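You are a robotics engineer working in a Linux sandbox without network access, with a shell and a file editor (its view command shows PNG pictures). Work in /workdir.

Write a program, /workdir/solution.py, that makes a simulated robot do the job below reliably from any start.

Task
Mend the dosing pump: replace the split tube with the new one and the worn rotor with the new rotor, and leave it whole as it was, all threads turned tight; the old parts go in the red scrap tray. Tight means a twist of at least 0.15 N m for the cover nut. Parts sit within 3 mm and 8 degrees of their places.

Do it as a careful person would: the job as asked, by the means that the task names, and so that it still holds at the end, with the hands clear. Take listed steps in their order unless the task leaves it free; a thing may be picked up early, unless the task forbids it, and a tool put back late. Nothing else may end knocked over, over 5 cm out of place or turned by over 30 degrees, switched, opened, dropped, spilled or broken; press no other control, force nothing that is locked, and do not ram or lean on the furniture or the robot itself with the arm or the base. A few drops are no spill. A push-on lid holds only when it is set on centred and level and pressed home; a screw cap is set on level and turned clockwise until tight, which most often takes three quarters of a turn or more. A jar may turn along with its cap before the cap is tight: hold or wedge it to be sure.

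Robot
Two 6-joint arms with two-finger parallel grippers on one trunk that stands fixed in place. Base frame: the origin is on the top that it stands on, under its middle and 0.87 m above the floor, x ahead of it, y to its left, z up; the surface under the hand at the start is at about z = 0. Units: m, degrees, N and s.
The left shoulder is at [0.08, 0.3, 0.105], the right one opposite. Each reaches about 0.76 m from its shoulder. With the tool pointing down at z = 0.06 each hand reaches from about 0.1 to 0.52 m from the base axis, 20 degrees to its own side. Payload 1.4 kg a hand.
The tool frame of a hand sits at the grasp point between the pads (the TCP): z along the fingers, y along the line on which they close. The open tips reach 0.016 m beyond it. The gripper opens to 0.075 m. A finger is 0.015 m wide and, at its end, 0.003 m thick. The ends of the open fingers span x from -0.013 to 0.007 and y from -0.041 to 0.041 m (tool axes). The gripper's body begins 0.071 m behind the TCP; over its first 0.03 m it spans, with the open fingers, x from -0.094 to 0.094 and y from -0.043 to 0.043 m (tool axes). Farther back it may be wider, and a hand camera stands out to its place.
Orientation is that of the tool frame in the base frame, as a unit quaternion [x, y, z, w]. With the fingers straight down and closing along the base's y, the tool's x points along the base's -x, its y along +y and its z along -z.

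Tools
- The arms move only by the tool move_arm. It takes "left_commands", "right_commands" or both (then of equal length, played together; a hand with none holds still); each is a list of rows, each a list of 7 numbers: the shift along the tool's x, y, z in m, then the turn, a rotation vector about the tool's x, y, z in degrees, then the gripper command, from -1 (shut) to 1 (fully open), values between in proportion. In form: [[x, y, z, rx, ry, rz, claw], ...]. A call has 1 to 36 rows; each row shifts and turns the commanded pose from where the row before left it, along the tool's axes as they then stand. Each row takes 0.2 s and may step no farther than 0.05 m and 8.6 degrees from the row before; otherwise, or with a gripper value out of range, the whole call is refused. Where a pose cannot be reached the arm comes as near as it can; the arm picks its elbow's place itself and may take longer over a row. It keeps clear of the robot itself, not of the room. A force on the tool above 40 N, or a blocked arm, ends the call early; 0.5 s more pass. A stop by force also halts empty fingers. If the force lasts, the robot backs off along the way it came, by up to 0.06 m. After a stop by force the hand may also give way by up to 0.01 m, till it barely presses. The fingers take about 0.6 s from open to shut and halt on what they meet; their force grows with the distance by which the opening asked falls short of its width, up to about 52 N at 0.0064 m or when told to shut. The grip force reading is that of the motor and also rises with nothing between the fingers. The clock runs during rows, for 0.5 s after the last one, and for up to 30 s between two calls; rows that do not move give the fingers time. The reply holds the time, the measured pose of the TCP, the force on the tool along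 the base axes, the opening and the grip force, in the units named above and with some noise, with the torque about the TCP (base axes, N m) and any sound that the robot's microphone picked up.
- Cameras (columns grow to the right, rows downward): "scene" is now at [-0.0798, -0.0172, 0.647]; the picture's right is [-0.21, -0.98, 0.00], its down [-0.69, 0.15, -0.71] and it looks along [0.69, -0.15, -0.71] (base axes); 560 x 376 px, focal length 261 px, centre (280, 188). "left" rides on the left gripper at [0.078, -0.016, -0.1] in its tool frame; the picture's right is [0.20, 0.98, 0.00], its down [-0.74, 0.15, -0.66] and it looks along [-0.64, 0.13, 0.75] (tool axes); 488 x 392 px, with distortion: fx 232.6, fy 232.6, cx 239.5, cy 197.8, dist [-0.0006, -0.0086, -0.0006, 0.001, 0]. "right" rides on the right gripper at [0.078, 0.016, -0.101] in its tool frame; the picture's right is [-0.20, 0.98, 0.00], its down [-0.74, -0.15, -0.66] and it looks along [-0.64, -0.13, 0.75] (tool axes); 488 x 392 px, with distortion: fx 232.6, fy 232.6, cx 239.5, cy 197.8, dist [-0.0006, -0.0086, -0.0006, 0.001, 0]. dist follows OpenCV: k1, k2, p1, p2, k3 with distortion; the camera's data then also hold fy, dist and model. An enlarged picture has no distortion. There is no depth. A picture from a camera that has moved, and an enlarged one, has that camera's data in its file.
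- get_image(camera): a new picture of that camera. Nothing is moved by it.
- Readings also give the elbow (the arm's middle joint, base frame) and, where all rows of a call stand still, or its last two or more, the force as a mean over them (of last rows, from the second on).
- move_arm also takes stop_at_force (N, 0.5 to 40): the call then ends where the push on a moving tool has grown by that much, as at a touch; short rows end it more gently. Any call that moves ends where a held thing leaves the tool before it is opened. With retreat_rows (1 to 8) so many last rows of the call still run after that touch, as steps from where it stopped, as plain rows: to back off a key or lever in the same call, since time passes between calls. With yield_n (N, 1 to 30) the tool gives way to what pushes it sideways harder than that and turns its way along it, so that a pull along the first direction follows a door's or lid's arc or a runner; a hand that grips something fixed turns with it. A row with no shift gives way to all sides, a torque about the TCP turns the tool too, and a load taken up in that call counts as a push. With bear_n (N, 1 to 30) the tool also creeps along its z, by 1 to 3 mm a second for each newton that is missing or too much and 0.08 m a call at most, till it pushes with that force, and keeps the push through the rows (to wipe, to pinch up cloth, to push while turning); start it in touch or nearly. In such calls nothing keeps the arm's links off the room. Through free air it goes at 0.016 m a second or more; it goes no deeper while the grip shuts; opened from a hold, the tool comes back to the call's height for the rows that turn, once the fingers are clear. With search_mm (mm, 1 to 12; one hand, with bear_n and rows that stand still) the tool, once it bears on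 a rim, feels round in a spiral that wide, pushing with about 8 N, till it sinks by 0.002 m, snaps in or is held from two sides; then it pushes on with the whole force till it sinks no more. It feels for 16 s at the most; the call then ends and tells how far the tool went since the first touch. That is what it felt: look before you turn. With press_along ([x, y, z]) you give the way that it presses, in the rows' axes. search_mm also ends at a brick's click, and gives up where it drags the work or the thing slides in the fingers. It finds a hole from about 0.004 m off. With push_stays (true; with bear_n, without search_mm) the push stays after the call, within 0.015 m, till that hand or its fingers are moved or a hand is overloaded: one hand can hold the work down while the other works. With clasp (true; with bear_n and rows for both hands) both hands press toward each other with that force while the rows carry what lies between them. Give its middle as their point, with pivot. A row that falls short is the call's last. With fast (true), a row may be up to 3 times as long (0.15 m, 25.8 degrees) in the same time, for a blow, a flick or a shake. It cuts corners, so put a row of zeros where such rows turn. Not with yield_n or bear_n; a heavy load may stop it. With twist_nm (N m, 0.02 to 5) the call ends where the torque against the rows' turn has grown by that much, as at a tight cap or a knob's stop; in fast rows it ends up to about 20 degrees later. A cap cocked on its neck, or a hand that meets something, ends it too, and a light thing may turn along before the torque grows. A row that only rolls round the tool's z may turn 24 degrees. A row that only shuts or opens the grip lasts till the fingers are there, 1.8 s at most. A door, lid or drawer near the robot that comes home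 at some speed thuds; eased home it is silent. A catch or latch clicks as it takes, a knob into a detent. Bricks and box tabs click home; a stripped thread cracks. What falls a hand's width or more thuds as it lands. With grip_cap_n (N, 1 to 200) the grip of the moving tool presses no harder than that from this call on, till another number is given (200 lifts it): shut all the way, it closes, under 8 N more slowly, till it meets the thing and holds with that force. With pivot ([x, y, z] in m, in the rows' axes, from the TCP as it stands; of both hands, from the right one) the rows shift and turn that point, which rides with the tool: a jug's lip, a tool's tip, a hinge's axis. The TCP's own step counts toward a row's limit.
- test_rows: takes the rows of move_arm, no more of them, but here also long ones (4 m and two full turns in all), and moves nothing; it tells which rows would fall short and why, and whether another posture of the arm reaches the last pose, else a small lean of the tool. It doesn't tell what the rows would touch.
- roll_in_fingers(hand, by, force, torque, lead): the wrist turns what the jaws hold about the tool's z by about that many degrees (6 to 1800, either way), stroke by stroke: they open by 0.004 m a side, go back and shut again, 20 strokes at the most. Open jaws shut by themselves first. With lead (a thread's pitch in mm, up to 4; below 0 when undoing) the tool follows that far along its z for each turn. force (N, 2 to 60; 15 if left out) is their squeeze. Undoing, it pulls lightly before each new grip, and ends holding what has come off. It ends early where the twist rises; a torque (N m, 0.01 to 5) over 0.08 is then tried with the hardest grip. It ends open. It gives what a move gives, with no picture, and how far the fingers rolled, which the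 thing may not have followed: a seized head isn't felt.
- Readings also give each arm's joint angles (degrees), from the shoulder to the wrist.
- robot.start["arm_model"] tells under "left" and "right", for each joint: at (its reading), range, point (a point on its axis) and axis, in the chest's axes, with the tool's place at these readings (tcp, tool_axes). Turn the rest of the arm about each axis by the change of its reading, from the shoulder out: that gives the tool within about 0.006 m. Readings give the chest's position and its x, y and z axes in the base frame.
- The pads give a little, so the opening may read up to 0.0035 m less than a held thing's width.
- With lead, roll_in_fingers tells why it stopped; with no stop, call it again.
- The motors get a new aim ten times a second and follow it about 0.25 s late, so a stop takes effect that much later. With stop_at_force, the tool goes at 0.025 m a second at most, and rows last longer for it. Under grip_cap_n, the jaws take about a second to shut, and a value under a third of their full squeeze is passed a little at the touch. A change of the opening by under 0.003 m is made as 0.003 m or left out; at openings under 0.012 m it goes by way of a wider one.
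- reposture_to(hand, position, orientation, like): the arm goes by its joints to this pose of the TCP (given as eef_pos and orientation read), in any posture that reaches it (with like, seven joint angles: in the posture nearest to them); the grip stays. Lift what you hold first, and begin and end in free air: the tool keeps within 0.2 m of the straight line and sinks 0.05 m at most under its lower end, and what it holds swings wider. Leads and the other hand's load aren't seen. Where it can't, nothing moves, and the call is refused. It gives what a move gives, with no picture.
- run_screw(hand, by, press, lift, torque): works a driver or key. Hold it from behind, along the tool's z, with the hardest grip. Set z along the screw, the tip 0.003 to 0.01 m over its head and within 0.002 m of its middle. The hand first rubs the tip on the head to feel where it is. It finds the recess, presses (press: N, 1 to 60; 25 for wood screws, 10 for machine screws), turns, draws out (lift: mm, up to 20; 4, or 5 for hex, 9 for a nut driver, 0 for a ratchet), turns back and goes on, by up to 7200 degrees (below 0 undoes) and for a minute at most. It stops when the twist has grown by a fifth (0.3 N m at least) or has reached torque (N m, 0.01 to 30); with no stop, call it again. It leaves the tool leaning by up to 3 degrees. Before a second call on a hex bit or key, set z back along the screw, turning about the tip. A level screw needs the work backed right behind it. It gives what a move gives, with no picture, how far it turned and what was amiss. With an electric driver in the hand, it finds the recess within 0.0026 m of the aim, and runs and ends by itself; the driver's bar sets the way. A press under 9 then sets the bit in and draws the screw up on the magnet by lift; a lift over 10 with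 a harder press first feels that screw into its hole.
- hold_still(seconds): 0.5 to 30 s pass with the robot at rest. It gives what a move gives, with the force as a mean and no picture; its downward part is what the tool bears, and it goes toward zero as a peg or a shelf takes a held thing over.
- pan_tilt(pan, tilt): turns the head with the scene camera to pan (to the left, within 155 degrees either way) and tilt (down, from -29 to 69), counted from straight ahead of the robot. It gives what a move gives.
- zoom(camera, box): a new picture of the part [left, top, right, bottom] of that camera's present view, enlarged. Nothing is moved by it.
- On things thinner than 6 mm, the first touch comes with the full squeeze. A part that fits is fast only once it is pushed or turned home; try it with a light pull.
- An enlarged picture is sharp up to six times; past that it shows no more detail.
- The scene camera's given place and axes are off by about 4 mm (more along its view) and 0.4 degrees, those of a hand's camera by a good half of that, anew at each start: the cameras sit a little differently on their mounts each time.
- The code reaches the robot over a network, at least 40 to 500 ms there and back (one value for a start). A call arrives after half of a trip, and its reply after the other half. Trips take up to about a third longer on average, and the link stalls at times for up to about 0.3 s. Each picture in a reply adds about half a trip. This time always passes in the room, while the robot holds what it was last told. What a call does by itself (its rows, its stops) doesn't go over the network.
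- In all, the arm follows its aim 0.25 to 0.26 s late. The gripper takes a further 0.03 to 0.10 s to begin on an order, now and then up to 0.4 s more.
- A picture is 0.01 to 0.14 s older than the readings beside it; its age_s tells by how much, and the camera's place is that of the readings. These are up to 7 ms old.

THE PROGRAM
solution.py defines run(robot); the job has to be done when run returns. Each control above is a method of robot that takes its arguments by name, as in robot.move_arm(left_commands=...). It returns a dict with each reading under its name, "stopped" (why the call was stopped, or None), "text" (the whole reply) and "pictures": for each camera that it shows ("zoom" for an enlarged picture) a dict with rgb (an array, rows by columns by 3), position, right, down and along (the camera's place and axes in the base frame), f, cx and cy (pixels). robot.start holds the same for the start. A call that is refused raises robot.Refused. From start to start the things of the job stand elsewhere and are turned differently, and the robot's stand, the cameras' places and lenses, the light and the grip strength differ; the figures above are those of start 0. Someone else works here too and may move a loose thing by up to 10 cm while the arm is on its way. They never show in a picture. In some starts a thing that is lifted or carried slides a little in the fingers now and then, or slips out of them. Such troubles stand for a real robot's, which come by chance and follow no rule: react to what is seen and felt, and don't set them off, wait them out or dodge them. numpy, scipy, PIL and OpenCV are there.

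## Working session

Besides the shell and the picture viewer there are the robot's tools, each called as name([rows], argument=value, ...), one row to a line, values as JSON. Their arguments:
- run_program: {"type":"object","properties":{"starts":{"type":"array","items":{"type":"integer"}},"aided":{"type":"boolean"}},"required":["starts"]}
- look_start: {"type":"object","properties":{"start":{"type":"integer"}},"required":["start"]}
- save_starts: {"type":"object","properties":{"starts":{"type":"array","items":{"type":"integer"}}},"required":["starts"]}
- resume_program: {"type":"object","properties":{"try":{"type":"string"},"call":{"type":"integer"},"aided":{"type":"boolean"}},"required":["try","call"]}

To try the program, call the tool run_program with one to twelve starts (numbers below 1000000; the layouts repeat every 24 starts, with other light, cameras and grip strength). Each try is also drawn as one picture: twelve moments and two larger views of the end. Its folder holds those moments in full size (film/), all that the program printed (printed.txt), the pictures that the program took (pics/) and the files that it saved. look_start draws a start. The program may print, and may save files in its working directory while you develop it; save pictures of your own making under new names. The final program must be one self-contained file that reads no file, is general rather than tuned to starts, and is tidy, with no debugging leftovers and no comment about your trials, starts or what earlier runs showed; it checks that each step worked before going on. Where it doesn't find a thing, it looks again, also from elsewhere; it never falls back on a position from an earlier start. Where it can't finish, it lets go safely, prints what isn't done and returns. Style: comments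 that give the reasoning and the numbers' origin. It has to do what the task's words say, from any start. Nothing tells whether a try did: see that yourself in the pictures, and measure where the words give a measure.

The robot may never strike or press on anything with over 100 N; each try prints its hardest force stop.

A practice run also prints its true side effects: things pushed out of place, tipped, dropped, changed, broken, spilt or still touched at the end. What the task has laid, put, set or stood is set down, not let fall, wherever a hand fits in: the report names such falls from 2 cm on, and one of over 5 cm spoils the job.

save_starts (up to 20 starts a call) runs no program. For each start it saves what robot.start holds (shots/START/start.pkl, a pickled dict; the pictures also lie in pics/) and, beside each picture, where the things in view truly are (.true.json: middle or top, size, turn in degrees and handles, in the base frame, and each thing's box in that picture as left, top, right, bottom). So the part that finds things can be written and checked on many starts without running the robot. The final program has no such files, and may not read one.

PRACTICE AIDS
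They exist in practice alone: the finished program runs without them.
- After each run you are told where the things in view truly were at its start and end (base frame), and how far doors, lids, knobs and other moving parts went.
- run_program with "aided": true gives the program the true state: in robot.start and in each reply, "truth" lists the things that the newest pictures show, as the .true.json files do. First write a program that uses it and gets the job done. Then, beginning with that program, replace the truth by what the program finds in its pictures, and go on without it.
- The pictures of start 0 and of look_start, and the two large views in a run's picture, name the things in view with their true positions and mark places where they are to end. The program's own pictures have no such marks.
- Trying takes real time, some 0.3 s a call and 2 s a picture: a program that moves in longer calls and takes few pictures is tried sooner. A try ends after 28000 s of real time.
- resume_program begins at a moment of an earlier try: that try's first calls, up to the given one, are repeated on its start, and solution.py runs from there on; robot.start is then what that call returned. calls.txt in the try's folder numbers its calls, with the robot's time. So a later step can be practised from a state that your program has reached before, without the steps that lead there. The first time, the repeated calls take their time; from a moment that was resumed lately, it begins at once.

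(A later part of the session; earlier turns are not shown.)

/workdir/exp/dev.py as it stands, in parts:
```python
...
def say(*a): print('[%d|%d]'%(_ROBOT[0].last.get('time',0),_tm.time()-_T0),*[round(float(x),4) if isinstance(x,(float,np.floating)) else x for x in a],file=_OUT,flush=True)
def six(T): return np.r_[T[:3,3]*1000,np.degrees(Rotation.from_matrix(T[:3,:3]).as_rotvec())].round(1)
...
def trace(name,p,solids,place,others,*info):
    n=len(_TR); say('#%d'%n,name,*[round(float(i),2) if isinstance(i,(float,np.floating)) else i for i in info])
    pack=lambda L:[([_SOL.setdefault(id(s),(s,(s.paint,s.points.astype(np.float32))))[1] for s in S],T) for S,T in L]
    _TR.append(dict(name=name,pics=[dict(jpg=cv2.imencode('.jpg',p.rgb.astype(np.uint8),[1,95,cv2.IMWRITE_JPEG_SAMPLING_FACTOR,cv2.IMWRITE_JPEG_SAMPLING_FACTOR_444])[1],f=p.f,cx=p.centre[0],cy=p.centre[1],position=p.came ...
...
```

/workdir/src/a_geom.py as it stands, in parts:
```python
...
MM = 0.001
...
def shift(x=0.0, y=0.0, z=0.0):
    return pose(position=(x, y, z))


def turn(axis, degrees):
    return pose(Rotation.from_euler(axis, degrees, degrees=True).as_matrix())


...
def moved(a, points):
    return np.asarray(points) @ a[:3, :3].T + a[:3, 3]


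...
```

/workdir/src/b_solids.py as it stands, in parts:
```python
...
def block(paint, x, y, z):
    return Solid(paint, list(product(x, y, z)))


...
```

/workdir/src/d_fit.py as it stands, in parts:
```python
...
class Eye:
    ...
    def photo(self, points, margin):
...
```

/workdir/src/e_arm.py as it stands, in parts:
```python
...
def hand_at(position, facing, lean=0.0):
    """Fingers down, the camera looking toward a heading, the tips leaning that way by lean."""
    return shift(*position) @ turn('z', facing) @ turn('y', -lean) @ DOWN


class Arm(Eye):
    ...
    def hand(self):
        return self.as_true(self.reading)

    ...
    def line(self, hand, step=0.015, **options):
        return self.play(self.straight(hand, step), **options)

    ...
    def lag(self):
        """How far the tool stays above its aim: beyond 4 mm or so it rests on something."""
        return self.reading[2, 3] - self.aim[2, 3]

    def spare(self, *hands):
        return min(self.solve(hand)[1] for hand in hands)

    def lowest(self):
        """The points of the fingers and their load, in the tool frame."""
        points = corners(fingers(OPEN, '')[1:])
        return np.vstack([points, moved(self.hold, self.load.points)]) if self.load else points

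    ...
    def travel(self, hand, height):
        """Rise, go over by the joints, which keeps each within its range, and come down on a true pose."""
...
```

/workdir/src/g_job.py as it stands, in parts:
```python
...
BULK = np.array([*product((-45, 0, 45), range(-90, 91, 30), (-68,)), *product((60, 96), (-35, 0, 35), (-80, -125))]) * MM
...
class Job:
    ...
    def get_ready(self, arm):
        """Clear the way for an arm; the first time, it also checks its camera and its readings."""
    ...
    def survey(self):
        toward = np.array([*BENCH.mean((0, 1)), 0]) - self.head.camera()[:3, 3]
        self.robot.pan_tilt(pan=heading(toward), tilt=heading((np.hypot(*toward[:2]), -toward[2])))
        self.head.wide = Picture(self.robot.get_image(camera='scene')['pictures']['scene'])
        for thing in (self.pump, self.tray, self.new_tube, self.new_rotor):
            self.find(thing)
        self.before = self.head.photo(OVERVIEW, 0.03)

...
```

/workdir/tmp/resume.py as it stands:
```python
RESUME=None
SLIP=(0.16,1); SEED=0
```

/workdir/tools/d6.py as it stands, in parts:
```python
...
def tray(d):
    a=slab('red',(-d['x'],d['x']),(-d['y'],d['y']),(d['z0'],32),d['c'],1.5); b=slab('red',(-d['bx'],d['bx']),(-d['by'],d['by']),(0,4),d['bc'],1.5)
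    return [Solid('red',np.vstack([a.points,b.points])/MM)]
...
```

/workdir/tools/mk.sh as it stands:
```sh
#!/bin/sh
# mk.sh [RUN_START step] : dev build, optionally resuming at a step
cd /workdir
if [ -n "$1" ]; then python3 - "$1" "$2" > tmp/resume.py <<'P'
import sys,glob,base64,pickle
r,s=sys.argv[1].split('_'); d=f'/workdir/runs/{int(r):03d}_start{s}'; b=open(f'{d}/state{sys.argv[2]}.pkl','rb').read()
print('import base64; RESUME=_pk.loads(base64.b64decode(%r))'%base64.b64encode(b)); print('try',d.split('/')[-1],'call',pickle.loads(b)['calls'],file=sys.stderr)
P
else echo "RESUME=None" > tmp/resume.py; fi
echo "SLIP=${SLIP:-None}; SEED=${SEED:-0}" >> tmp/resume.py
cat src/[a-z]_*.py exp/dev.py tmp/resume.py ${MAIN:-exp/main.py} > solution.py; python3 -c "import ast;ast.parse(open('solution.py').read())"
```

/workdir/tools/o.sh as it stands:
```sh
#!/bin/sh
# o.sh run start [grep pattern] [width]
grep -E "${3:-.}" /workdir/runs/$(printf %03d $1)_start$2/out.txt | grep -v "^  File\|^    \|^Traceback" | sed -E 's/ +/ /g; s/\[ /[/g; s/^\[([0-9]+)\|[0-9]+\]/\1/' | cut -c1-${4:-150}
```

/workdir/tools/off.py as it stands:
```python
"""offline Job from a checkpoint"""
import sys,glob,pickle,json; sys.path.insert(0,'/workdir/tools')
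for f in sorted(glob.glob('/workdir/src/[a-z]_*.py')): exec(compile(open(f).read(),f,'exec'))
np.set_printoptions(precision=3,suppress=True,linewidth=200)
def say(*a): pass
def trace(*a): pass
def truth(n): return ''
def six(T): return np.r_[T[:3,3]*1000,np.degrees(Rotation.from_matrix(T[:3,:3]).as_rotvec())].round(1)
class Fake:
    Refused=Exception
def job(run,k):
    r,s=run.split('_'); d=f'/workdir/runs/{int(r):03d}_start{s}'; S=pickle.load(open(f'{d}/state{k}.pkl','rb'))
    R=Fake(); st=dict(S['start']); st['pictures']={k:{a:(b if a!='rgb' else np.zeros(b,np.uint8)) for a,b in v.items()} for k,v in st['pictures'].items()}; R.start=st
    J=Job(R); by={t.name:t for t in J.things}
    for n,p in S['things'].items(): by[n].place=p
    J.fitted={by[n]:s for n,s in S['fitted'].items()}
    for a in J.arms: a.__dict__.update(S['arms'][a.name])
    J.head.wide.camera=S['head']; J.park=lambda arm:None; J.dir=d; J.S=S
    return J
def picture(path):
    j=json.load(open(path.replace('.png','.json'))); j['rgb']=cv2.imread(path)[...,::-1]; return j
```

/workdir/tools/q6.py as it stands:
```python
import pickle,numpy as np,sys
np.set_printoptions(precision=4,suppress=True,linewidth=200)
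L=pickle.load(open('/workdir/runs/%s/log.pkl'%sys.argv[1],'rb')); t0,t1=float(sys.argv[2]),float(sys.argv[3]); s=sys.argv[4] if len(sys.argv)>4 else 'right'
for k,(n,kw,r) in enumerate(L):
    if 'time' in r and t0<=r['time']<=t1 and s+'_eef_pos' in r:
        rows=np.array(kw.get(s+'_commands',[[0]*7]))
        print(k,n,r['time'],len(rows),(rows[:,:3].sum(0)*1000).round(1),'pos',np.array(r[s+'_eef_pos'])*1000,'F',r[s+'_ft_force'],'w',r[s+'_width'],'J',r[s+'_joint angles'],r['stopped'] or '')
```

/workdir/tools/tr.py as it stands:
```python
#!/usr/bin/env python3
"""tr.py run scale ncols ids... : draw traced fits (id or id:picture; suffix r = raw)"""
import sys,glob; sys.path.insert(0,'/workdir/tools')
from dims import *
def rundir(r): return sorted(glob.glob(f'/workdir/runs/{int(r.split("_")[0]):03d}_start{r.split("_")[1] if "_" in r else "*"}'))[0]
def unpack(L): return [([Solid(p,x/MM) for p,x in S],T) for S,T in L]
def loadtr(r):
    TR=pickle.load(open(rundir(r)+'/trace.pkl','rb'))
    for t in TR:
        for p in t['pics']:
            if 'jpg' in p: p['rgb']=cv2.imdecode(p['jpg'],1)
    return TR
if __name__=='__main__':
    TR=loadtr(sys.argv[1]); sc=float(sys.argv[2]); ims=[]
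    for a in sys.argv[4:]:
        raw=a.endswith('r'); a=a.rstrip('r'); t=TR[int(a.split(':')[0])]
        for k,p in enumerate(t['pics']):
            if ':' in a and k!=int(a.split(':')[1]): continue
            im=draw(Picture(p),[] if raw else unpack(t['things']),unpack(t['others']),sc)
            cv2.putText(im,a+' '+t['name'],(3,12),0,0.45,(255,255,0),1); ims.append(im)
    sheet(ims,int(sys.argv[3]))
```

```bash
cd /workdir; tools/o.sh 24 73 "INJECT|LOST|MISSED|CRASH|search|shares|plan|sight" 220 | sed -n 1,24p; echo; tools/o.sh 24 96 "INJECT|LOST|MISSED|CRASH|search|shares|plan" 220 | tail -8; echo; tools/o.sh 24 99 "INJECT|LOST|MISSED|CRASH|search|shares|plan" 220 | tail -32
```

```text
6 shares [0.83]
6 #0 search dosing pump 0.62 [2] 0.83 ([0.37, -0.005, 0.054], -105, 0) ([0.364, -0.018, 0.051], -105.0, 0)
6 shares [0.74]
6 #1 search scrap tray 0.85 [6] 0.74 ([0.408, -0.244, 0.017], 93, 0) ([0.399, -0.257, 0.016], -88.0, 0)
6 shares [0.62]
6 #2 search new tube 0.69 [4] 0.62 ([0.402, 0.23, 0.02], 145, 0) ([0.391, 0.214, 0.021], 144.0, 0)
6 shares [0.15]
6 #3 search new tube 0.47 [6] 0.15 ([0.244, 0.261, 0.02], -90, 0) ([0.391, 0.214, 0.021], 144.0, 0)
6 shares [0.24]
6 #4 search new tube 0.44 [36] 0.24 ([0.347, -0.042, 0.02], -15, 0) ([0.391, 0.214, 0.021], 144.0, 0)
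6 shares [0.21]
6 #5 search new tube 0.43 [33] 0.21 ([0.346, 0.003, 0.02], 165, 0) ([0.391, 0.214, 0.021], 144.0, 0)
6 shares [0.8]
6 #6 search new rotor 0.67 [7] 0.8 ([0.275, 0.269, 0.015], 126, 0) ([0.268, 0.255, 0.016], -53.0, 0)
264 INJECT cover nut 3 21
270 plan cover nut right -152 18 24 0.029 [310. -125. 0. -0. -0. -104.9] True
274 LOST cover nut ([0.415, -0.141, 0.009], 66.0, 180)
274 MISSED cover nut check_load < carry < set_down < move < put_aside ([0.415, -0.141, 0.009], 66.0, 180)
285 shares [0.69, 0.71, 0.78, 0.97, 0.81, 0.82, 0.76, 0.99]
285 #19 search cover nut 0.72 [1, 15, 15, 1] 0.97 ([0.423, -0.129, 0.011], -2, 180) ([0.415, -0.141, 0.009], 66.0, 180)
285 plan cover nut right 90 24 51 0.029 [265.1 -135.4 18. 94.7 52.8 40.5] True
298 sight cover nut 0.5923 [-5.4 -4. -1.3 -1.1 -0.1 0. ]
302 sight cover nut 0.5722 [-0.2 0.2 0.3 -0.2 -0.3 0.7]
305 sight cover nut 0.48 [-0.3 -1.2 -0.8 0.4 -0.1 0.9]

370 plan new tube left 0 12 12 0.011 [329.2 -56.7 46. 0.1 0.1 -63.6] True
450 plan new rotor left 0 12 12 0.02 [329.2 -56.7 46. 0.1 0.1 -63.6] True
469 INJECT new rotor 6 20
473 LOST new rotor ([0.314, 0.215, 0.014], -155.0, 90)
473 MISSED new rotor check_load < carry < lower_in < insert < move < put_in ([0.314, 0.215, 0.014], -155.0, 90)
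478 shares [0.24, 0.95, 0.57, 0.27, 0.37, 0.93, 0.56, 0.36]
478 #62 search new rotor 0.64 [11, 17, 16, 12] 0.95 ([0.306, 0.217, 0.012], 26, 90) ([0.314, 0.215, 0.014], -155.0, 90)
478 CRASH move:1395 < set_upright:1433 < put_in:1455 < <lambda>:1469 < attempt:1408 < main:1552 < run:1522 Trouble('the new rotor is out of reach')

198 plan cover nut right 0 1 0 0.029 [290. -245. 0.1 0. 0. 1.1] True
241 plan pump cover right -110 0 0 0.038 [230.5 -172.3 0. -0. -0. -93. ] True
276 plan worn rotor right -180 6 6 0.02 [507.5 -289. 8.5 -0.3 0.1 88.8] True
297 INJECT worn rotor 13 28
302 LOST worn rotor ([0.429, -0.167, 0.012], 165.0, 0)
302 MISSED worn rotor check_load < carry < set_down < <lambda> < move < scrap ([0.429, -0.167, 0.012], 165.0, 0)
306 shares [0.77, 0.39, 0.4, 0.61, 0.8, 0.48, 0.39, 0.65, 0.71, 0.38, 0.4, 0.44, 0.48, 0.33, 0.37, 0.51]
306 #31 search worn rotor 0.57 [5, 7, 7, 5] 0.77 ([0.44, -0.172, 0.014], 164, 0) ([0.429, -0.167, 0.012], 165.0, 0)
306 plan worn rotor right -180 0 0 0.02 [387.5 -292.9 8.3 -0.1 -0.2 -73.7] True
362 plan split tube right -180 0 1 0.011 [490.6 -299. 8.7 -0.8 0. -91.1] True
382 INJECT split tube 9 11
386 LOST split tube ([0.469, -0.296, 0.021], -92.0, 0)
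386 MISSED split tube check_load < carry < set_down < <lambda> < move < scrap ([0.469, -0.296, 0.021], -92.0, 0)
394 shares [0.39, 0.26, 0.67, 0.43]
394 #41 search split tube 0.55 [24, 29] 0.67 ([0.472, -0.298, 0.034], -92, 0) ([0.469, -0.296, 0.021], -92.0, 0)
394 plan new tube left 0 18 18 0.011 [376. -66.1 52.1 0.2 -0.2 -93. ] True
451 INJECT new tube 12 21
456 LOST new tube ([0.387, 0.058, 0.037], -38.0, 22)
456 MISSED new tube check_load < carry < lower_in < insert < move < put_in ([0.387, 0.058, 0.037], -38.0, 22)
462 shares [0.31, 0.27, 0.82, 0.36]
462 #47 search new tube 0.57 [34, 15] 0.82 ([0.39, 0.055, 0.047], -37, 22) ([0.387, 0.058, 0.037], -38.0, 22)
462 plan new tube left 0 37 18 0.011 [376. -66.1 52.1 0.2 -0.2 -93. ] True
572 MISSED None insert < move < put_in None
575 plan new tube left 0 19 18 0.0101 [376. -66.1 52.1 0.2 -0.2 -93. ] True
615 plan new rotor left -180 18 18 0.02 [376. -66.1 52.1 -0.2 -0.2 87. ] True
630 INJECT new rotor 4 8
633 LOST new rotor ([0.428, 0.3, 0.018], 164.0, 68)
633 MISSED new rotor check_load < take < move < put_in ([0.428, 0.3, 0.018], 164.0, 68)
640 shares [0.23, 0.34, 0.3, 0.26, 0.37, 0.87, 0.87, 0.38]
640 #82 search new rotor 0.63 [18, 18, 18, 18] 0.87 ([0.435, 0.301, 0.02], -17, 70) ([0.428, 0.3, 0.018], 164.0, 68)
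640 plan new rotor left 90 3 3 0.051 [411.9 224.2 10. -69.6 7.9 -16.8] False
712 CRASH move:1395 < set_upright:1433 < put_in:1455 < <lambda>:1469 < attempt:1408 < main:1552 < run:1522 Trouble('the new rotor is out of reach')
```

```bash
cd /workdir; tools/o.sh 24 103 "INJECT|LOST|MISSED|CRASH|search|shares|plan|sight" 220 | tail -8; echo; tools/o.sh 24 106 "INJECT|LOST|MISSED|CRASH|search|shares|plan|sight" 220 | tail -32; echo;  tools/o.sh 24 74 "INJECT|LOST|MISSED|CRASH|search|shares|plan|sight|STOP" 260 | sed -n 5,24p; echo; tools/o.sh 24 100 "INJECT|LOST|MISSED|CRASH|search|shares|plan|STOP" 260 | sed -n 5,24p
```

```text
6 #3 search new rotor 0.59 [7] 0.9 ([0.281, 0.161, 0.014], 44, 0) ([0.286, 0.168, 0.016], -136.0, 0)
141 INJECT cover nut 10 30
147 plan cover nut right -142 5 0 0.029 [242.5 -250. 0. 0. 0. -85.1] True
151 LOST cover nut ([0.316, -0.201, 0.041], 93.0, 0)
151 MISSED cover nut check_load < carry < set_down < move < put_aside ([0.316, -0.201, 0.041], 93.0, 0)
160 shares [0.5, 0.5, 0.51, 0.41, 0.57, 0.52, 0.69, 0.5]
160 #15 search cover nut 0.65 [1, 15, 15, 1] 0.69 ([0.314, -0.211, 0.031], 60, 77) ([0.316, -0.201, 0.041], 93.0, 0)
160 CRASH move:1395 < set_upright:1433 < put_aside:1441 < <lambda>:1464 < attempt:1408 < main:1552 < run:1522 Trouble('the cover nut is out of reach')

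9 #2 search new tube 0.72 [4] 0.98 ([0.351, 0.217, 0.02], 57, 0) ([0.349, 0.217, 0.021], 57.0, 0)
9 shares [0.94]
9 #3 search new rotor 0.7 [7] 0.94 ([0.478, 0.2, 0.014], 109, 0) ([0.477, 0.201, 0.016], 110.0, 0)
233 plan cover nut right -182 12 16 0.029 [485. -130. 0. 0. 0. -70.9] True
233 INJECT cover nut 20 24
241 LOST cover nut ([0.473, -0.184, 0.009], -153.0, 180)
241 MISSED cover nut check_load < carry < set_down < move < put_aside ([0.473, -0.184, 0.009], -153.0, 180)
251 shares [0.45, 0.59, 0.55, 0.7, 0.61, 0.64, 0.58, 0.72]
251 #16 search cover nut 0.82 [1, 15, 15, 1] 0.7 ([0.464, -0.182, 0.011], -3, 180) ([0.473, -0.184, 0.009], -153.0, 180)
251 plan cover nut right 72 0 0 0.029 [490. -175. 18. 174.9 42.7 -0. ] False
272 sight cover nut 0.7259 [6.8 4.7 3.1 -1.6 0.8 -1.4]
275 MISSED None reach_round < move < set_upright < put_aside None
285 plan cover nut right -252 1 1 0.029 [494.9 -182.2 18.4 178.3 -1.8 1.1] False
296 sight cover nut 0.7769 [-1.1 -2.7 0.9 -0.8 -1. 1.3]
301 sight cover nut 0.7944 [-0.8 0.2 -1.6 -0.6 -0.3 -1.1]
306 sight cover nut 0.7572 [-0.6 -0. 0.8 0.2 -0.1 0.5]
331 sight cover nut 0.78 [0.1 0.9 1.4 -1.1 -1.2 -0.1]
337 plan cover nut right 90 24 49 0.029 [508.3 -177.4 17.7 101.1 25.5 21.2] True
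350 sight cover nut 0.8271 [0.6 1.2 0.1 0.7 -0.4 0.4]
354 sight cover nut 0.8127 [0.4 1.2 -0.7 0.6 -0. -0.6]
359 sight cover nut 0.843 [-0.2 -1.8 0.6 0.6 -0.1 -1.2]
381 sight cover nut 0.0 [0. 0. 0. 0. 0. 0.]
381 MISSED cover nut sight < set_down < move < set_upright < put_aside ([0.467, -0.118, 0.014], -4.0, 90)
390 shares [0.38, 0.87, 0.86, 0.37, 0.41, 0.86, 0.89, 0.4, 0.31, 0.68, 0.67, 0.37]
390 #29 search cover nut 0.74 [1, 5, 5, 1] 0.87 ([0.459, -0.117, 0.017], -5, 90) ([0.467, -0.118, 0.014], -4.0, 90)
390 plan cover nut right 90 32 43 0.029 [509. -160.4 3.7 14.8 3.3 24.9] True
404 sight cover nut 0.6525 [4.8 -3.3 2.2 3. -0.1 0. ]
410 sight cover nut 0.4806 [-0.9 0.4 -1.4 0.4 0.1 -0.1]
410 MISSED cover nut sight < reach_round < move < set_upright < put_aside ([0.467, -0.118, 0.014], -4.0, 90)
420 shares [0.32, 0.87, 0.86, 0.4, 0.32, 0.85, 0.93, 0.4, 0.33, 0.7, 0.66, 0.39]
420 #34 search cover nut 0.78 [1, 5, 5, 1] 0.93 ([0.46, -0.117, 0.015], -5, 90) ([0.467, -0.118, 0.014], -4.0, 90)
420 CRASH move:1395 < set_upright:1433 < put_aside:1441 < <lambda>:1464 < attempt:1408 < main:1552 < run:1522 Trouble('the cover nut is out of reach')

8 shares [0.96]
8 #2 search new tube 0.74 [3] 0.96 ([0.293, 0.187, 0.023], 11, 0) ([0.297, 0.185, 0.021], 11.0, 0)
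8 shares [0.85]
8 #3 search new rotor 0.59 [7] 0.85 ([0.39, 0.168, 0.015], 39, 0) ([0.393, 0.165, 0.016], 39.0, 0)
186 plan cover nut right -149 12 4 0.029 [295. -247.5 0. -0. -0. -90.8] True
186 INJECT cover nut 19 26
194 call 104 move_arm STOP 
194 LOST cover nut ([0.334, -0.385, 0.014], -31.0, 90)
194 MISSED cover nut check_load < carry < set_down < move < put_aside ([0.334, -0.385, 0.014], -31.0, 90)
201 shares [0.29, 0.85, 0.89, 0.38, 0.45, 0.81, 0.91, 0.4]
201 #14 search cover nut 0.59 [1, 17, 17, 1] 0.89 ([0.323, -0.382, 0.017], 148, 90) ([0.334, -0.385, 0.014], -31.0, 90)
201 plan cover nut right -90 24 51 0.029 [293.9 -315.5 3.7 -5. 19.8 -150.5] True
215 sight cover nut 0.7713 [4.4 4.5 -7. 1.4 -0.2 -0.2]
221 sight cover nut 0.6417 [0.2 -0.1 1.6 1.7 -0.3 0.2]
227 sight cover nut 0.5538 [-0. -0.2 -0.8 -0.8 -0.1 0.1]
248 call 139 move_arm STOP stopped in row 3 (right hand): the force on the tool passed its limit at 41 N (the readings are from after the stop); the commanded pose is now the measured one
255 sight cover nut 0.6339 [1.3 -5.7 -22. 12.6 0.6 -1.3]
255 MISSED cover nut set_upright < put_aside ([0.296, -0.31, 0.009], -47.0, 0)
265 shares [0.9, 0.6, 0.58, 0.73, 0.9, 0.74, 0.65, 0.75]
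265 #24 search cover nut 0.81 [1, 16, 15, 1] 0.9 ([0.286, -0.307, 0.011], -2, 0) ([0.296, -0.31, 0.009], -47.0, 0)

6 shares [0.97]
6 #2 search new tube 0.65 [5] 0.97 ([0.382, 0.233, 0.02], 33, 0) ([0.376, 0.24, 0.021], 33.0, 0)
6 shares [0.82]
6 #3 search new rotor 0.66 [5] 0.82 ([0.287, 0.336, 0.014], 8, 0) ([0.282, 0.341, 0.016], 8.0, 0)
166 INJECT cover nut 5 29
171 call 103 move_arm STOP 
171 plan cover nut right -83 3 0 0.029 [247.5 -160. 0. -0. -0. -119.8] True
176 LOST cover nut ([0.341, -0.123, 0.009], 48.0, 0)
176 MISSED cover nut check_load < carry < set_down < move < put_aside ([0.341, -0.123, 0.009], 48.0, 0)
188 shares [0.8, 0.56, 0.49, 0.63, 0.83, 0.66, 0.57, 0.65, 0.43, 0.42, 0.44, 0.3, 0.37, 0.39, 0.4, 0.22]
188 #14 search cover nut 0.8 [1, 17, 17, 1] 0.8 ([0.343, -0.128, 0.011], -2, 0) ([0.341, -0.123, 0.009], 48.0, 0)
188 plan cover nut right -234 0 0 0.029 [250. -172.5 0.1 0. 0. -1.5] True
220 MISSED None reach_round < move < put_aside None
231 plan cover nut right -216 1 0 0.029 [250. -172.5 0. 0. 0. -1. ] True
246 MISSED None reach_round < move < put_aside None
258 plan cover nut right -54 2 0 0.029 [250. -170. 0. 0. 0. -5.] True
295 plan pump cover right 70 0 0 0.038 [451.1 -87.8 0. -0. -0. -119.3] True
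335 plan worn rotor right -180 6 6 0.02 [449.1 -255.1 6.3 -0.1 0. 101.6] True
371 plan split tube right 90 0 2 0.026 [380.9 -260.3 1.9 -2.1 1. 11.7] True
394 INJECT split tube 5 22
```

```bash
cd /workdir; tools/o.sh 24 74 "." 200 | awk '$1>=200 && $1<=270' | cut -c1-200; python3 tools/q6.py runs/024_start74 226 256 right 2>&1 | cut -c1-200; cat tools/q10.py
```

```text
201 shares [0.29, 0.85, 0.89, 0.38, 0.45, 0.81, 0.91, 0.4]
201 #14 search cover nut 0.59 [1, 17, 17, 1] 0.89 ([0.323, -0.382, 0.017], 148, 90) ([0.334, -0.385, 0.014], -31.0, 90)
201 plan cover nut right -90 24 51 0.029 [293.9 -315.5 3.7 -5. 19.8 -150.5] True
215 #15 look 0.65
215 #16 look 0.77
215 sight cover nut 0.7713 [4.4 4.5 -7. 1.4 -0.2 -0.2]
221 #17 look 0.64
221 #18 look 0.63
221 sight cover nut 0.6417 [0.2 -0.1 1.6 1.7 -0.3 0.2]
227 #19 look 0.55
227 #20 look 0.46
227 sight cover nut 0.5538 [-0. -0.2 -0.8 -0.8 -0.1 0.1]
236 lifted cover nut -0.0016 0.0289 ([0.333, -0.385, 0.057], -31.0, 90)
242 #21 look 0.88
242 load cover nut 0.8782 [-0. -0.3 -1.3 -0.1 0.5 0. ]
248 call 139 move_arm STOP stopped in row 3 (right hand): the force on the tool passed its limit at 41 N (the readings are from after the stop); the commanded pose is now the measured one
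255 #22 look 0.05
255 #23 look 0.63
255 sight cover nut 0.6339 [1.3 -5.7 -22. 12.6 0.6 -1.3]
255 set cover nut [-1. -9.4 -2.3 14. 0.5 -1. ] ([0.296, -0.31, 0.009], -47.0, 0)
255 MISSED cover nut set_upright < put_aside ([0.296, -0.31, 0.009], -47.0, 0)
265 shares [0.9, 0.6, 0.58, 0.73, 0.9, 0.74, 0.65, 0.75]
265 #24 search cover nut 0.81 [1, 16, 15, 1] 0.9 ([0.286, -0.307, 0.011], -2, 0) ([0.296, -0.31, 0.009], -47.0, 0)
265 plan cover nut right 0 0 0 0.029 [295. -250. 0. 0. 0. -1.5] True
Traceback (most recent call last):
  File "/workdir/tools/q6.py", line 3, in <module>
    L=pickle.load(open('/workdir/runs/%s/log.pkl'%sys.argv[1],'rb')); t0,t1=float(sys.argv[2]),float(sys.argv[3]); s=sys.argv[4] if len(sys.argv)>4 else 'right'
                  ~~~~^^^^^^^^^^^^^^^^^^^^^^^^^^^^^^^^^^^^^^^^^^^^^
FileNotFoundError: [Errno 2] No such file or directory: '/workdir/runs/runs/024_start74/log.pkl'
from off import *
import time
sh=lambda W:' '.join('%s%d/%d/%d'%(a.name[0],round(heading(g[:3,1])-90),round(180-tilt(g)),w*1000) for a,g,w in W[:5])
for s in (73,77,82):
    J=job(('23_%d'%s) if s!=73 else '21_25',2); t0=time.time()
    for t in (J.cover,J.old_rotor,J.old_tube):
        W=J.grasps(t,[J.where(t)],LEANS); print(s,t.name,len(W),sh(W)); del J.fitted[t]
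    for t in (J.new_tube,J.new_rotor):
        W=J.grasps(t,[J.where(t)],LEANS); O=J.grasps(t,J.seats(t),LEANS); print(s,t.name,len(W),sh(W),'|',len(O),sh(O)); J.fitted[t]=DECK
    J.fitted[J.cover]=DECK; O=J.grasps(J.nut,J.seats(J.nut)[:12],[J.stroke(J.right)[0]]); print(len(O),sh(O),J.stroke(J.right),time.time()-t0)
```

```bash
cd /workdir; python3 tools/q6.py 024_start74 226 256 right 2>&1 | cut -c1-200; cd tools; python3 tr.py 24_74 0.6 4 16 17 19 21 22 23
```

```text
123 move_arm 226.1 1 [-0.6 -0.9 -0.7] pos [ 329.1 -388.2   19.3] F [0.5, -0.2, -0.4] w 0.0488 J [-21.6, 7.6, 0.0, 120.1, 51.4, 69.5, -80.9] 
124 move_arm 227.1 1 [-0.4 -0.7 -0.7] pos [ 329.2 -388.2   20.2] F [0.2, -0.1, -0.4] w 0.0488 J [-21.6, 7.6, 0.0, 119.9, 51.6, 69.5, -80.9] 
127 move_arm 229.8 1 [-0.6 -0.7  0.4] pos [ 331.6 -387.1   20. ] F [-1.0, 0.6, 0.6] w 0.0488 J [-21.8, 7.5, 0.0, 120.1, 50.9, 68.8, -80.9] 
128 move_arm 230.9 1 [ 1.3  0.8 -0.6] pos [ 331.  -388.1   20. ] F [0.6, 0.1, -1.5] w 0.0488 J [-21.9, 7.4, 0.0, 120.2, 50.9, 68.8, -81.0] 
129 move_arm 232.0 1 [ 0.2  0.8 -0.1] pos [ 328.8 -387.8   20.3] F [0.7, 0.0, 0.2] w 0.0488 J [-22.2, 7.4, 0.0, 120.2, 51.5, 68.5, -81.2] 
130 move_arm 233.1 1 [-0.5 -1.3  0.4] pos [ 329.9 -387.5   20.9] F [-1.9, 1.5, -0.4] w 0.0488 J [-22.1, 7.6, 0.0, 119.8, 51.7, 68.6, -81.4] 
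131 move_arm 234.3 1 [0. 0. 0.] pos [ 330.1 -387.4   20.8] F [-0.9, 0.4, 0.1] w 0.0289 J [-22.1, 7.7, 0.0, 119.8, 51.7, 68.6, -81.4] 
132 move_arm 236.8 8 [-16.3   1.6 -41.9] pos [ 329.8 -387.1   63.5] F [-0.6, 0.2, -1.5] w 0.0289 J [-22.0, 4.9, 0.0, 112.6, 62.1, 68.6, -81.4] 
133 move_arm 241.5 19 [-125.9   28.9  -33.7] pos [ 302.7 -320.3   64.8] F [-0.1, -0.6, 0.0] w 0.0289 J [34.7, -0.2, 0.0, 142.7, 45.6, 139.6, -81.1] 
134 move_arm 242.6 1 [-0.7  0.6  0.9] pos [ 303.4 -321.4   63.9] F [0.8, 1.4, -0.9] w 0.0289 J [34.2, 0.0, 0.0, 142.7, 45.4, 139.4, -82.3] 
136 move_arm 244.7 3 [-24.8  -0.7  20.3] pos [ 303.4 -320.9   38.2] F [-0.3, 0.7, 7.1] w 0.0289 J [34.5, 5.4, 0.0, 145.2, 38.2, 139.7, -82.1] 
137 move_arm 245.8 1 [-4.9  0.5  4.1] pos [ 303.5 -320.8   38.1] F [-3.0, 2.2, 15.9] w 0.0289 J [34.5, 5.5, 0.0, 145.2, 38.2, 139.8, -82.1] 
138 move_arm 246.9 1 [-4.8  0.7  4. ] pos [ 303.4 -320.7   38.1] F [-7.7, 2.2, 22.0] w 0.0289 J [34.6, 5.7, 0.0, 145.1, 38.3, 139.9, -81.9] 
139 move_arm 248.6 3 [-9.2 -0.5  7.7] pos [ 304.2 -320.4   44.3] F [0.4, -0.4, 1.3] w 0.0289 J [35.3, 5.9, 0.0, 144.8, 39.8, 141.8, -81.9] stopped in row 3 (right hand): the force on the tool passed i
140 move_arm 251.1 8 [-23.8  -0.1  19.1] pos [ 305.3 -319.1   38.9] F [-13.2, 3.9, 35.9] w 0.0289 J [35.3, 7.1, 0.0, 144.8, 38.3, 141.5, -81.6] 
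141 move_arm 252.4 2 [ 17.6   1.  -14.9] pos [ 305.1 -320.7   40. ] F [1.5, 2.0, 4.7] w 0.0289 J [34.6, 5.9, 0.0, 144.9, 38.2, 140.6, -81.7] 
142 move_arm 253.6 1 [0. 0. 0.] pos [ 305.6 -319.8   38.9] F [1.8, 0.3, 6.1] w 0.0448 J [34.4, 5.5, 0.0, 144.8, 37.7, 139.9, -81.7] 
143 move_arm 255.5 5 [ 36.1  -1.5 -30.2] pos [ 305.3 -321.    77.6] F [-1.3, -1.4, -0.2] w 0.0448 J [34.0, -1.8, 0.0, 140.3, 49.5, 139.2, -81.6] 
```

View /workdir/tmp/m.png

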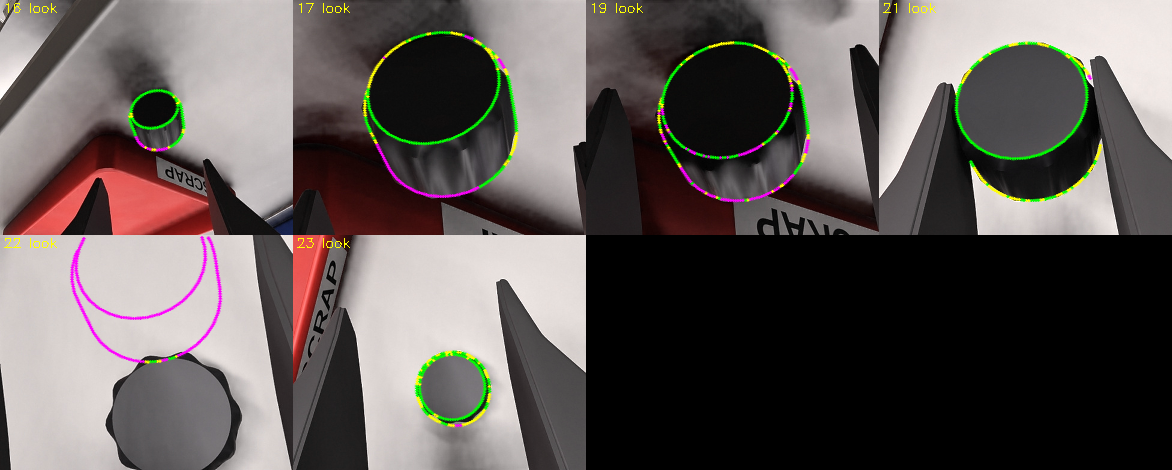

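```bash
cd /workdir; ls runs/024_start74 runs/024_start74/film | head -50; python3 - <<'P'
import cv2
a=cv2.imread('start0/pics/000_scene.png'); print(a.shape); cv2.imwrite('tmp/m.png',cv2.resize(a,None,fx=2,fy=2,interpolation=cv2.INTER_CUBIC))
P
```

```text
runs/024_start74:
calls.txt
film
film.png
log.pkl
out.txt
pics
printed.txt
solution.py
state0.pkl
state1.pkl
state2.pkl
state3.pkl
state4.pkl
state5.pkl
state6.pkl
state7.pkl
state8.pkl
state9.pkl
trace.pkl

runs/024_start74/film:
00_0s.png
01_32s.png
02_70s.png
03_112s.png
04_158s.png
05_226s.png
06_323s.png
07_442s.png
08_609s.png
09_713s.png
10_835s.png
11_961s.png
(376, 560, 3)
```

View /workdir/tmp/m.png

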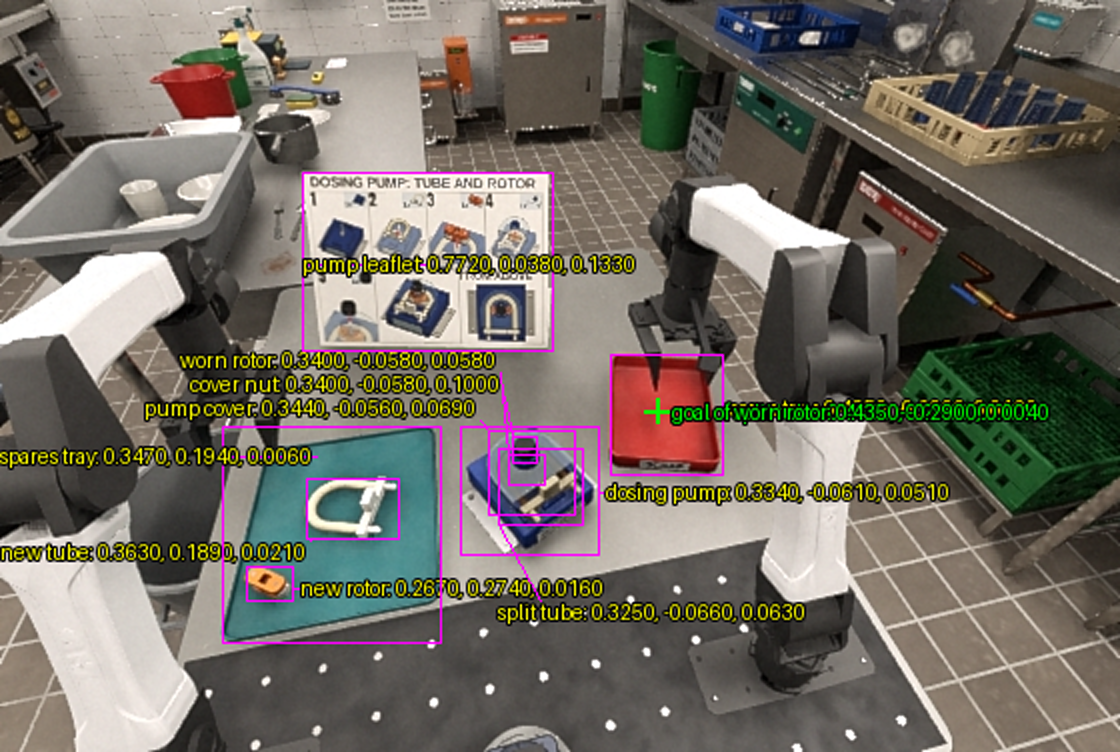

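```bash
cd /workdir; python3 - <<'P'
import cv2,numpy as np,glob
fs=['runs/024_start74/film/05_226s.png','runs/024_start74/film/00_0s.png','runs/024_start74/film/03_112s.png','runs/024_start74/film/07_442s.png']
I=[cv2.imread(f) for f in fs]; print([i.shape for i in I])
cv2.imwrite('tmp/m.png',np.vstack([np.hstack(I[:2]),np.hstack(I[2:])]))
P
```

```text
[(400, 640, 3), (400, 640, 3), (400, 640, 3), (400, 640, 3)]
```

View /workdir/tmp/m.png

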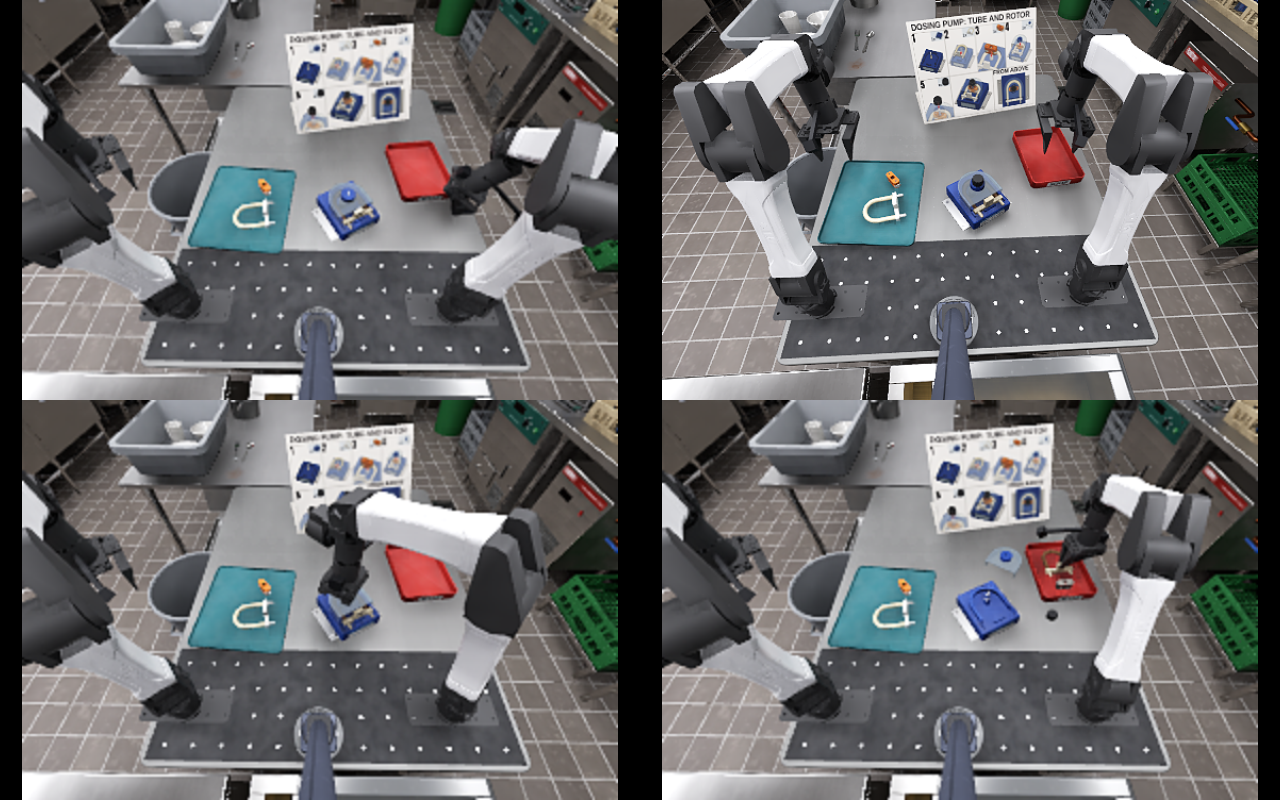

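```bash
cd /workdir; cat > exp/e9.py <<'P'
def main(R):
    J=Job(R); J.survey(); arm=J.right; J.get_ready(arm)
    say('pump',six(J.pump.place),'tray',six(J.tray.place))
    for facing in (0,90):
        arm.travel(hand_at((0.28,-0.15,0.12),facing,0),0.13)
        p=J.head.photo(moved(arm.hand,BULK),0.06)
        trace('body',p,[block('x',(-45,45),(-90,90),(-101,-71))],arm.hand,[],facing)
        trace('body',p,[block('x',(-94,94),(-43,43),(-101,-71))],arm.hand,[],facing)
    for facing,lean,side in ((0,0,0),(0,-35,0),(0,-50,0),(90,50,0),(-90,-50,0),(-90,-60,0),(0,40,0),(0,0,35)):
        h=hand_at((0.30,-0.30,0.08),facing,lean)@turn('x',side)
        if facing==90: h=hand_at((0.30,-0.30,0.08),facing,lean)
        if arm.spare(h)<2: say('unreachable',facing,lean,side); continue
        arm.travel(h,0.13)
        for z in np.arange(0.07,-0.02,-0.004):
            arm.line(shift(z=z-0.08)@h)
            if arm.lag()>0.007: break
        say('touch',facing,lean,side,'hand z',arm.hand[2,3],'reading',arm.reading[2,3],'lag',arm.lag(),arm.force,'tips low',moved(arm.hand,arm.lowest())[:,2].min(),'bulk low',moved(arm.hand,BULK)[:,2].min(),'stated',moved(arm.hand,np.array(list(product((-94,94),(-43,43),(-71,))))*MM)[:,2].min())
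        arm.line(h)
P
MAIN=exp/e9.py tools/mk.sh
```

```text
(no output)
```

run_program(starts=[122], aided=true)

```text
start 122: the program ran to its end; ended at 58 s after 57 calls; force stops 0; side effects: none; picture: runs/025_start122/film.png
truly, at the start (base frame, m): dosing pump middle [0.311, -0.075, 0.051], turned -60.0 degrees; new tube middle [0.297, 0.185, 0.021], turned 11.0 degrees; new rotor middle [0.393, 0.165, 0.016], turned 39.0 degrees; pump cover middle [0.32, -0.069, 0.069], turned -60.0 degrees; cover nut middle [0.316, -0.072, 0.1], turned -60.0 degrees; split tube middle [0.302, -0.08, 0.063], turned -60.0 degrees; worn rotor middle [0.316, -0.072, 0.058], turned -60.0 degrees; red scrap tray top [0.468, -0.304, 0.004], turned -83.0 degrees; scrap tray middle [0.468, -0.304, 0.016], turned -83.0 degrees; spares tray middle [0.334, 0.211, 0.006], turned -94.0 degrees; pump leaflet middle [0.782, -0.102, 0.133], turned -78.0 degrees
truly, at the end (base frame, m): dosing pump middle [0.311, -0.075, 0.051], turned -60.0 degrees; new tube middle [0.297, 0.185, 0.021], turned 11.0 degrees; new rotor middle [0.393, 0.165, 0.016], turned 39.0 degrees; pump cover middle [0.32, -0.069, 0.069], turned -60.0 degrees; cover nut middle [0.316, -0.072, 0.1], turned -60.0 degrees; split tube middle [0.302, -0.08, 0.063], turned -60.0 degrees; worn rotor middle [0.316, -0.072, 0.058], turned -60.0 degrees; red scrap tray top [0.469, -0.304, 0.004], turned -83.0 degrees; scrap tray middle [0.469, -0.304, 0.016], turned -83.0 degrees; spares tray middle [0.334, 0.211, 0.006], turned -94.0 degrees
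```

```bash
cd /workdir; tools/o.sh 25 122 "touch|unreach|body|CRASH|call" 260; cd tools; python3 tr.py 25_122 1.1 2 $(grep " body " ../runs/025_start122/out.txt | sed -E 's/.*#([0-9]+) .*/\1/')
```

```text
18 #6 body 0
18 #7 body 0
23 #8 body 90
23 #9 body 90
40 touch 0 0 0 hand z 0.0147 reading 0.0164 lag 0.0087 [2.3 1. 8. ] tips low -0.0003 bulk low 0.0822 stated 0.0852
42 unreachable 0 -35 0
42 unreachable 0 -50 0
42 unreachable 90 50 0
56 touch -90 -50 0 hand z 0.0377 reading 0.0394 lag 0.0077 [-0.7 -1.5 6.5] tips low 0.024 bulk low 0.0464 stated 0.0112
57 CRASH aloft:609 < <genexpr>:613 < travel:613 < main:1541 < run:1522 Trouble("a place is out of the right arm's reach")
```

View /workdir/tmp/m.png

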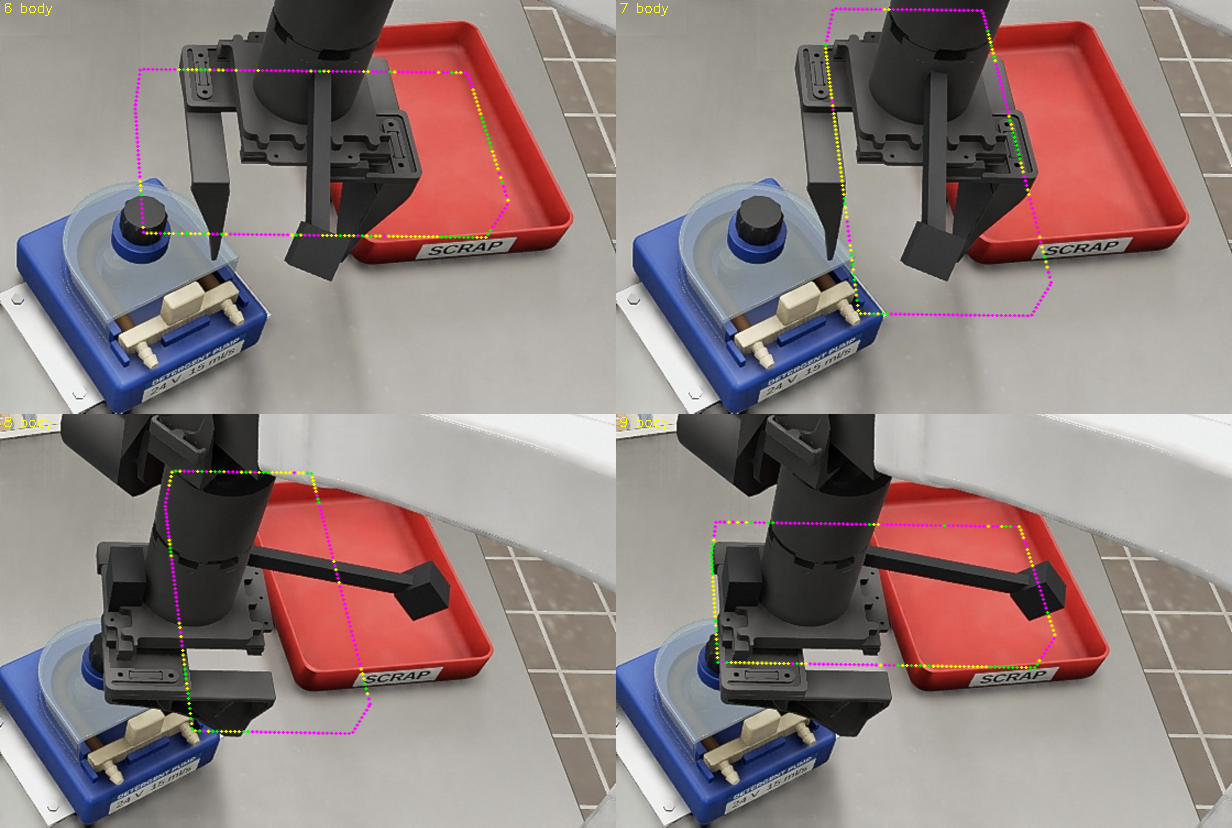

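```bash
cd /workdir; tools/o.sh 24 73 "#" 100 | sed -n 20,28p; cd tools; python3 tr.py 24_73 0.55 4 19r 19 20r 22r 22 24r 24 25; cp ../tmp/m.png ../tmp/m1.png; python3 tr.py 24_96 0.55 4 62r 62;  cp ../tmp/m.png ../tmp/m2.png; python3 tr.py 24_99 0.55 4 82r 82 83 85; cd ..; python3 - <<'P'
import cv2,numpy as np
I=[cv2.imread('tmp/%s.png'%n) for n in('m1','m2','m')]; w=max(i.shape[1] for i in I)
cv2.imwrite('tmp/m.png',np.vstack([np.pad(i,((0,0),(0,w-i.shape[1]),(0,0))) for i in I]))
P
```

```text
285 #19 search cover nut 0.72 [1, 15, 15, 1] 0.97 ([0.423, -0.129, 0.011], -2, 180) ([0.415, -0.141,
298 #20 look 0.59
298 #21 look 0.6
302 #22 look 0.57
302 #23 look 0.56
305 #24 look 0.48
305 #25 look 0.47
318 #26 search cover nut 0.79 [1, 17, 17, 1] 0.97 ([0.423, -0.129, 0.011], -2, 180) ([0.415, -0.141,
332 #27 look 0.62
```

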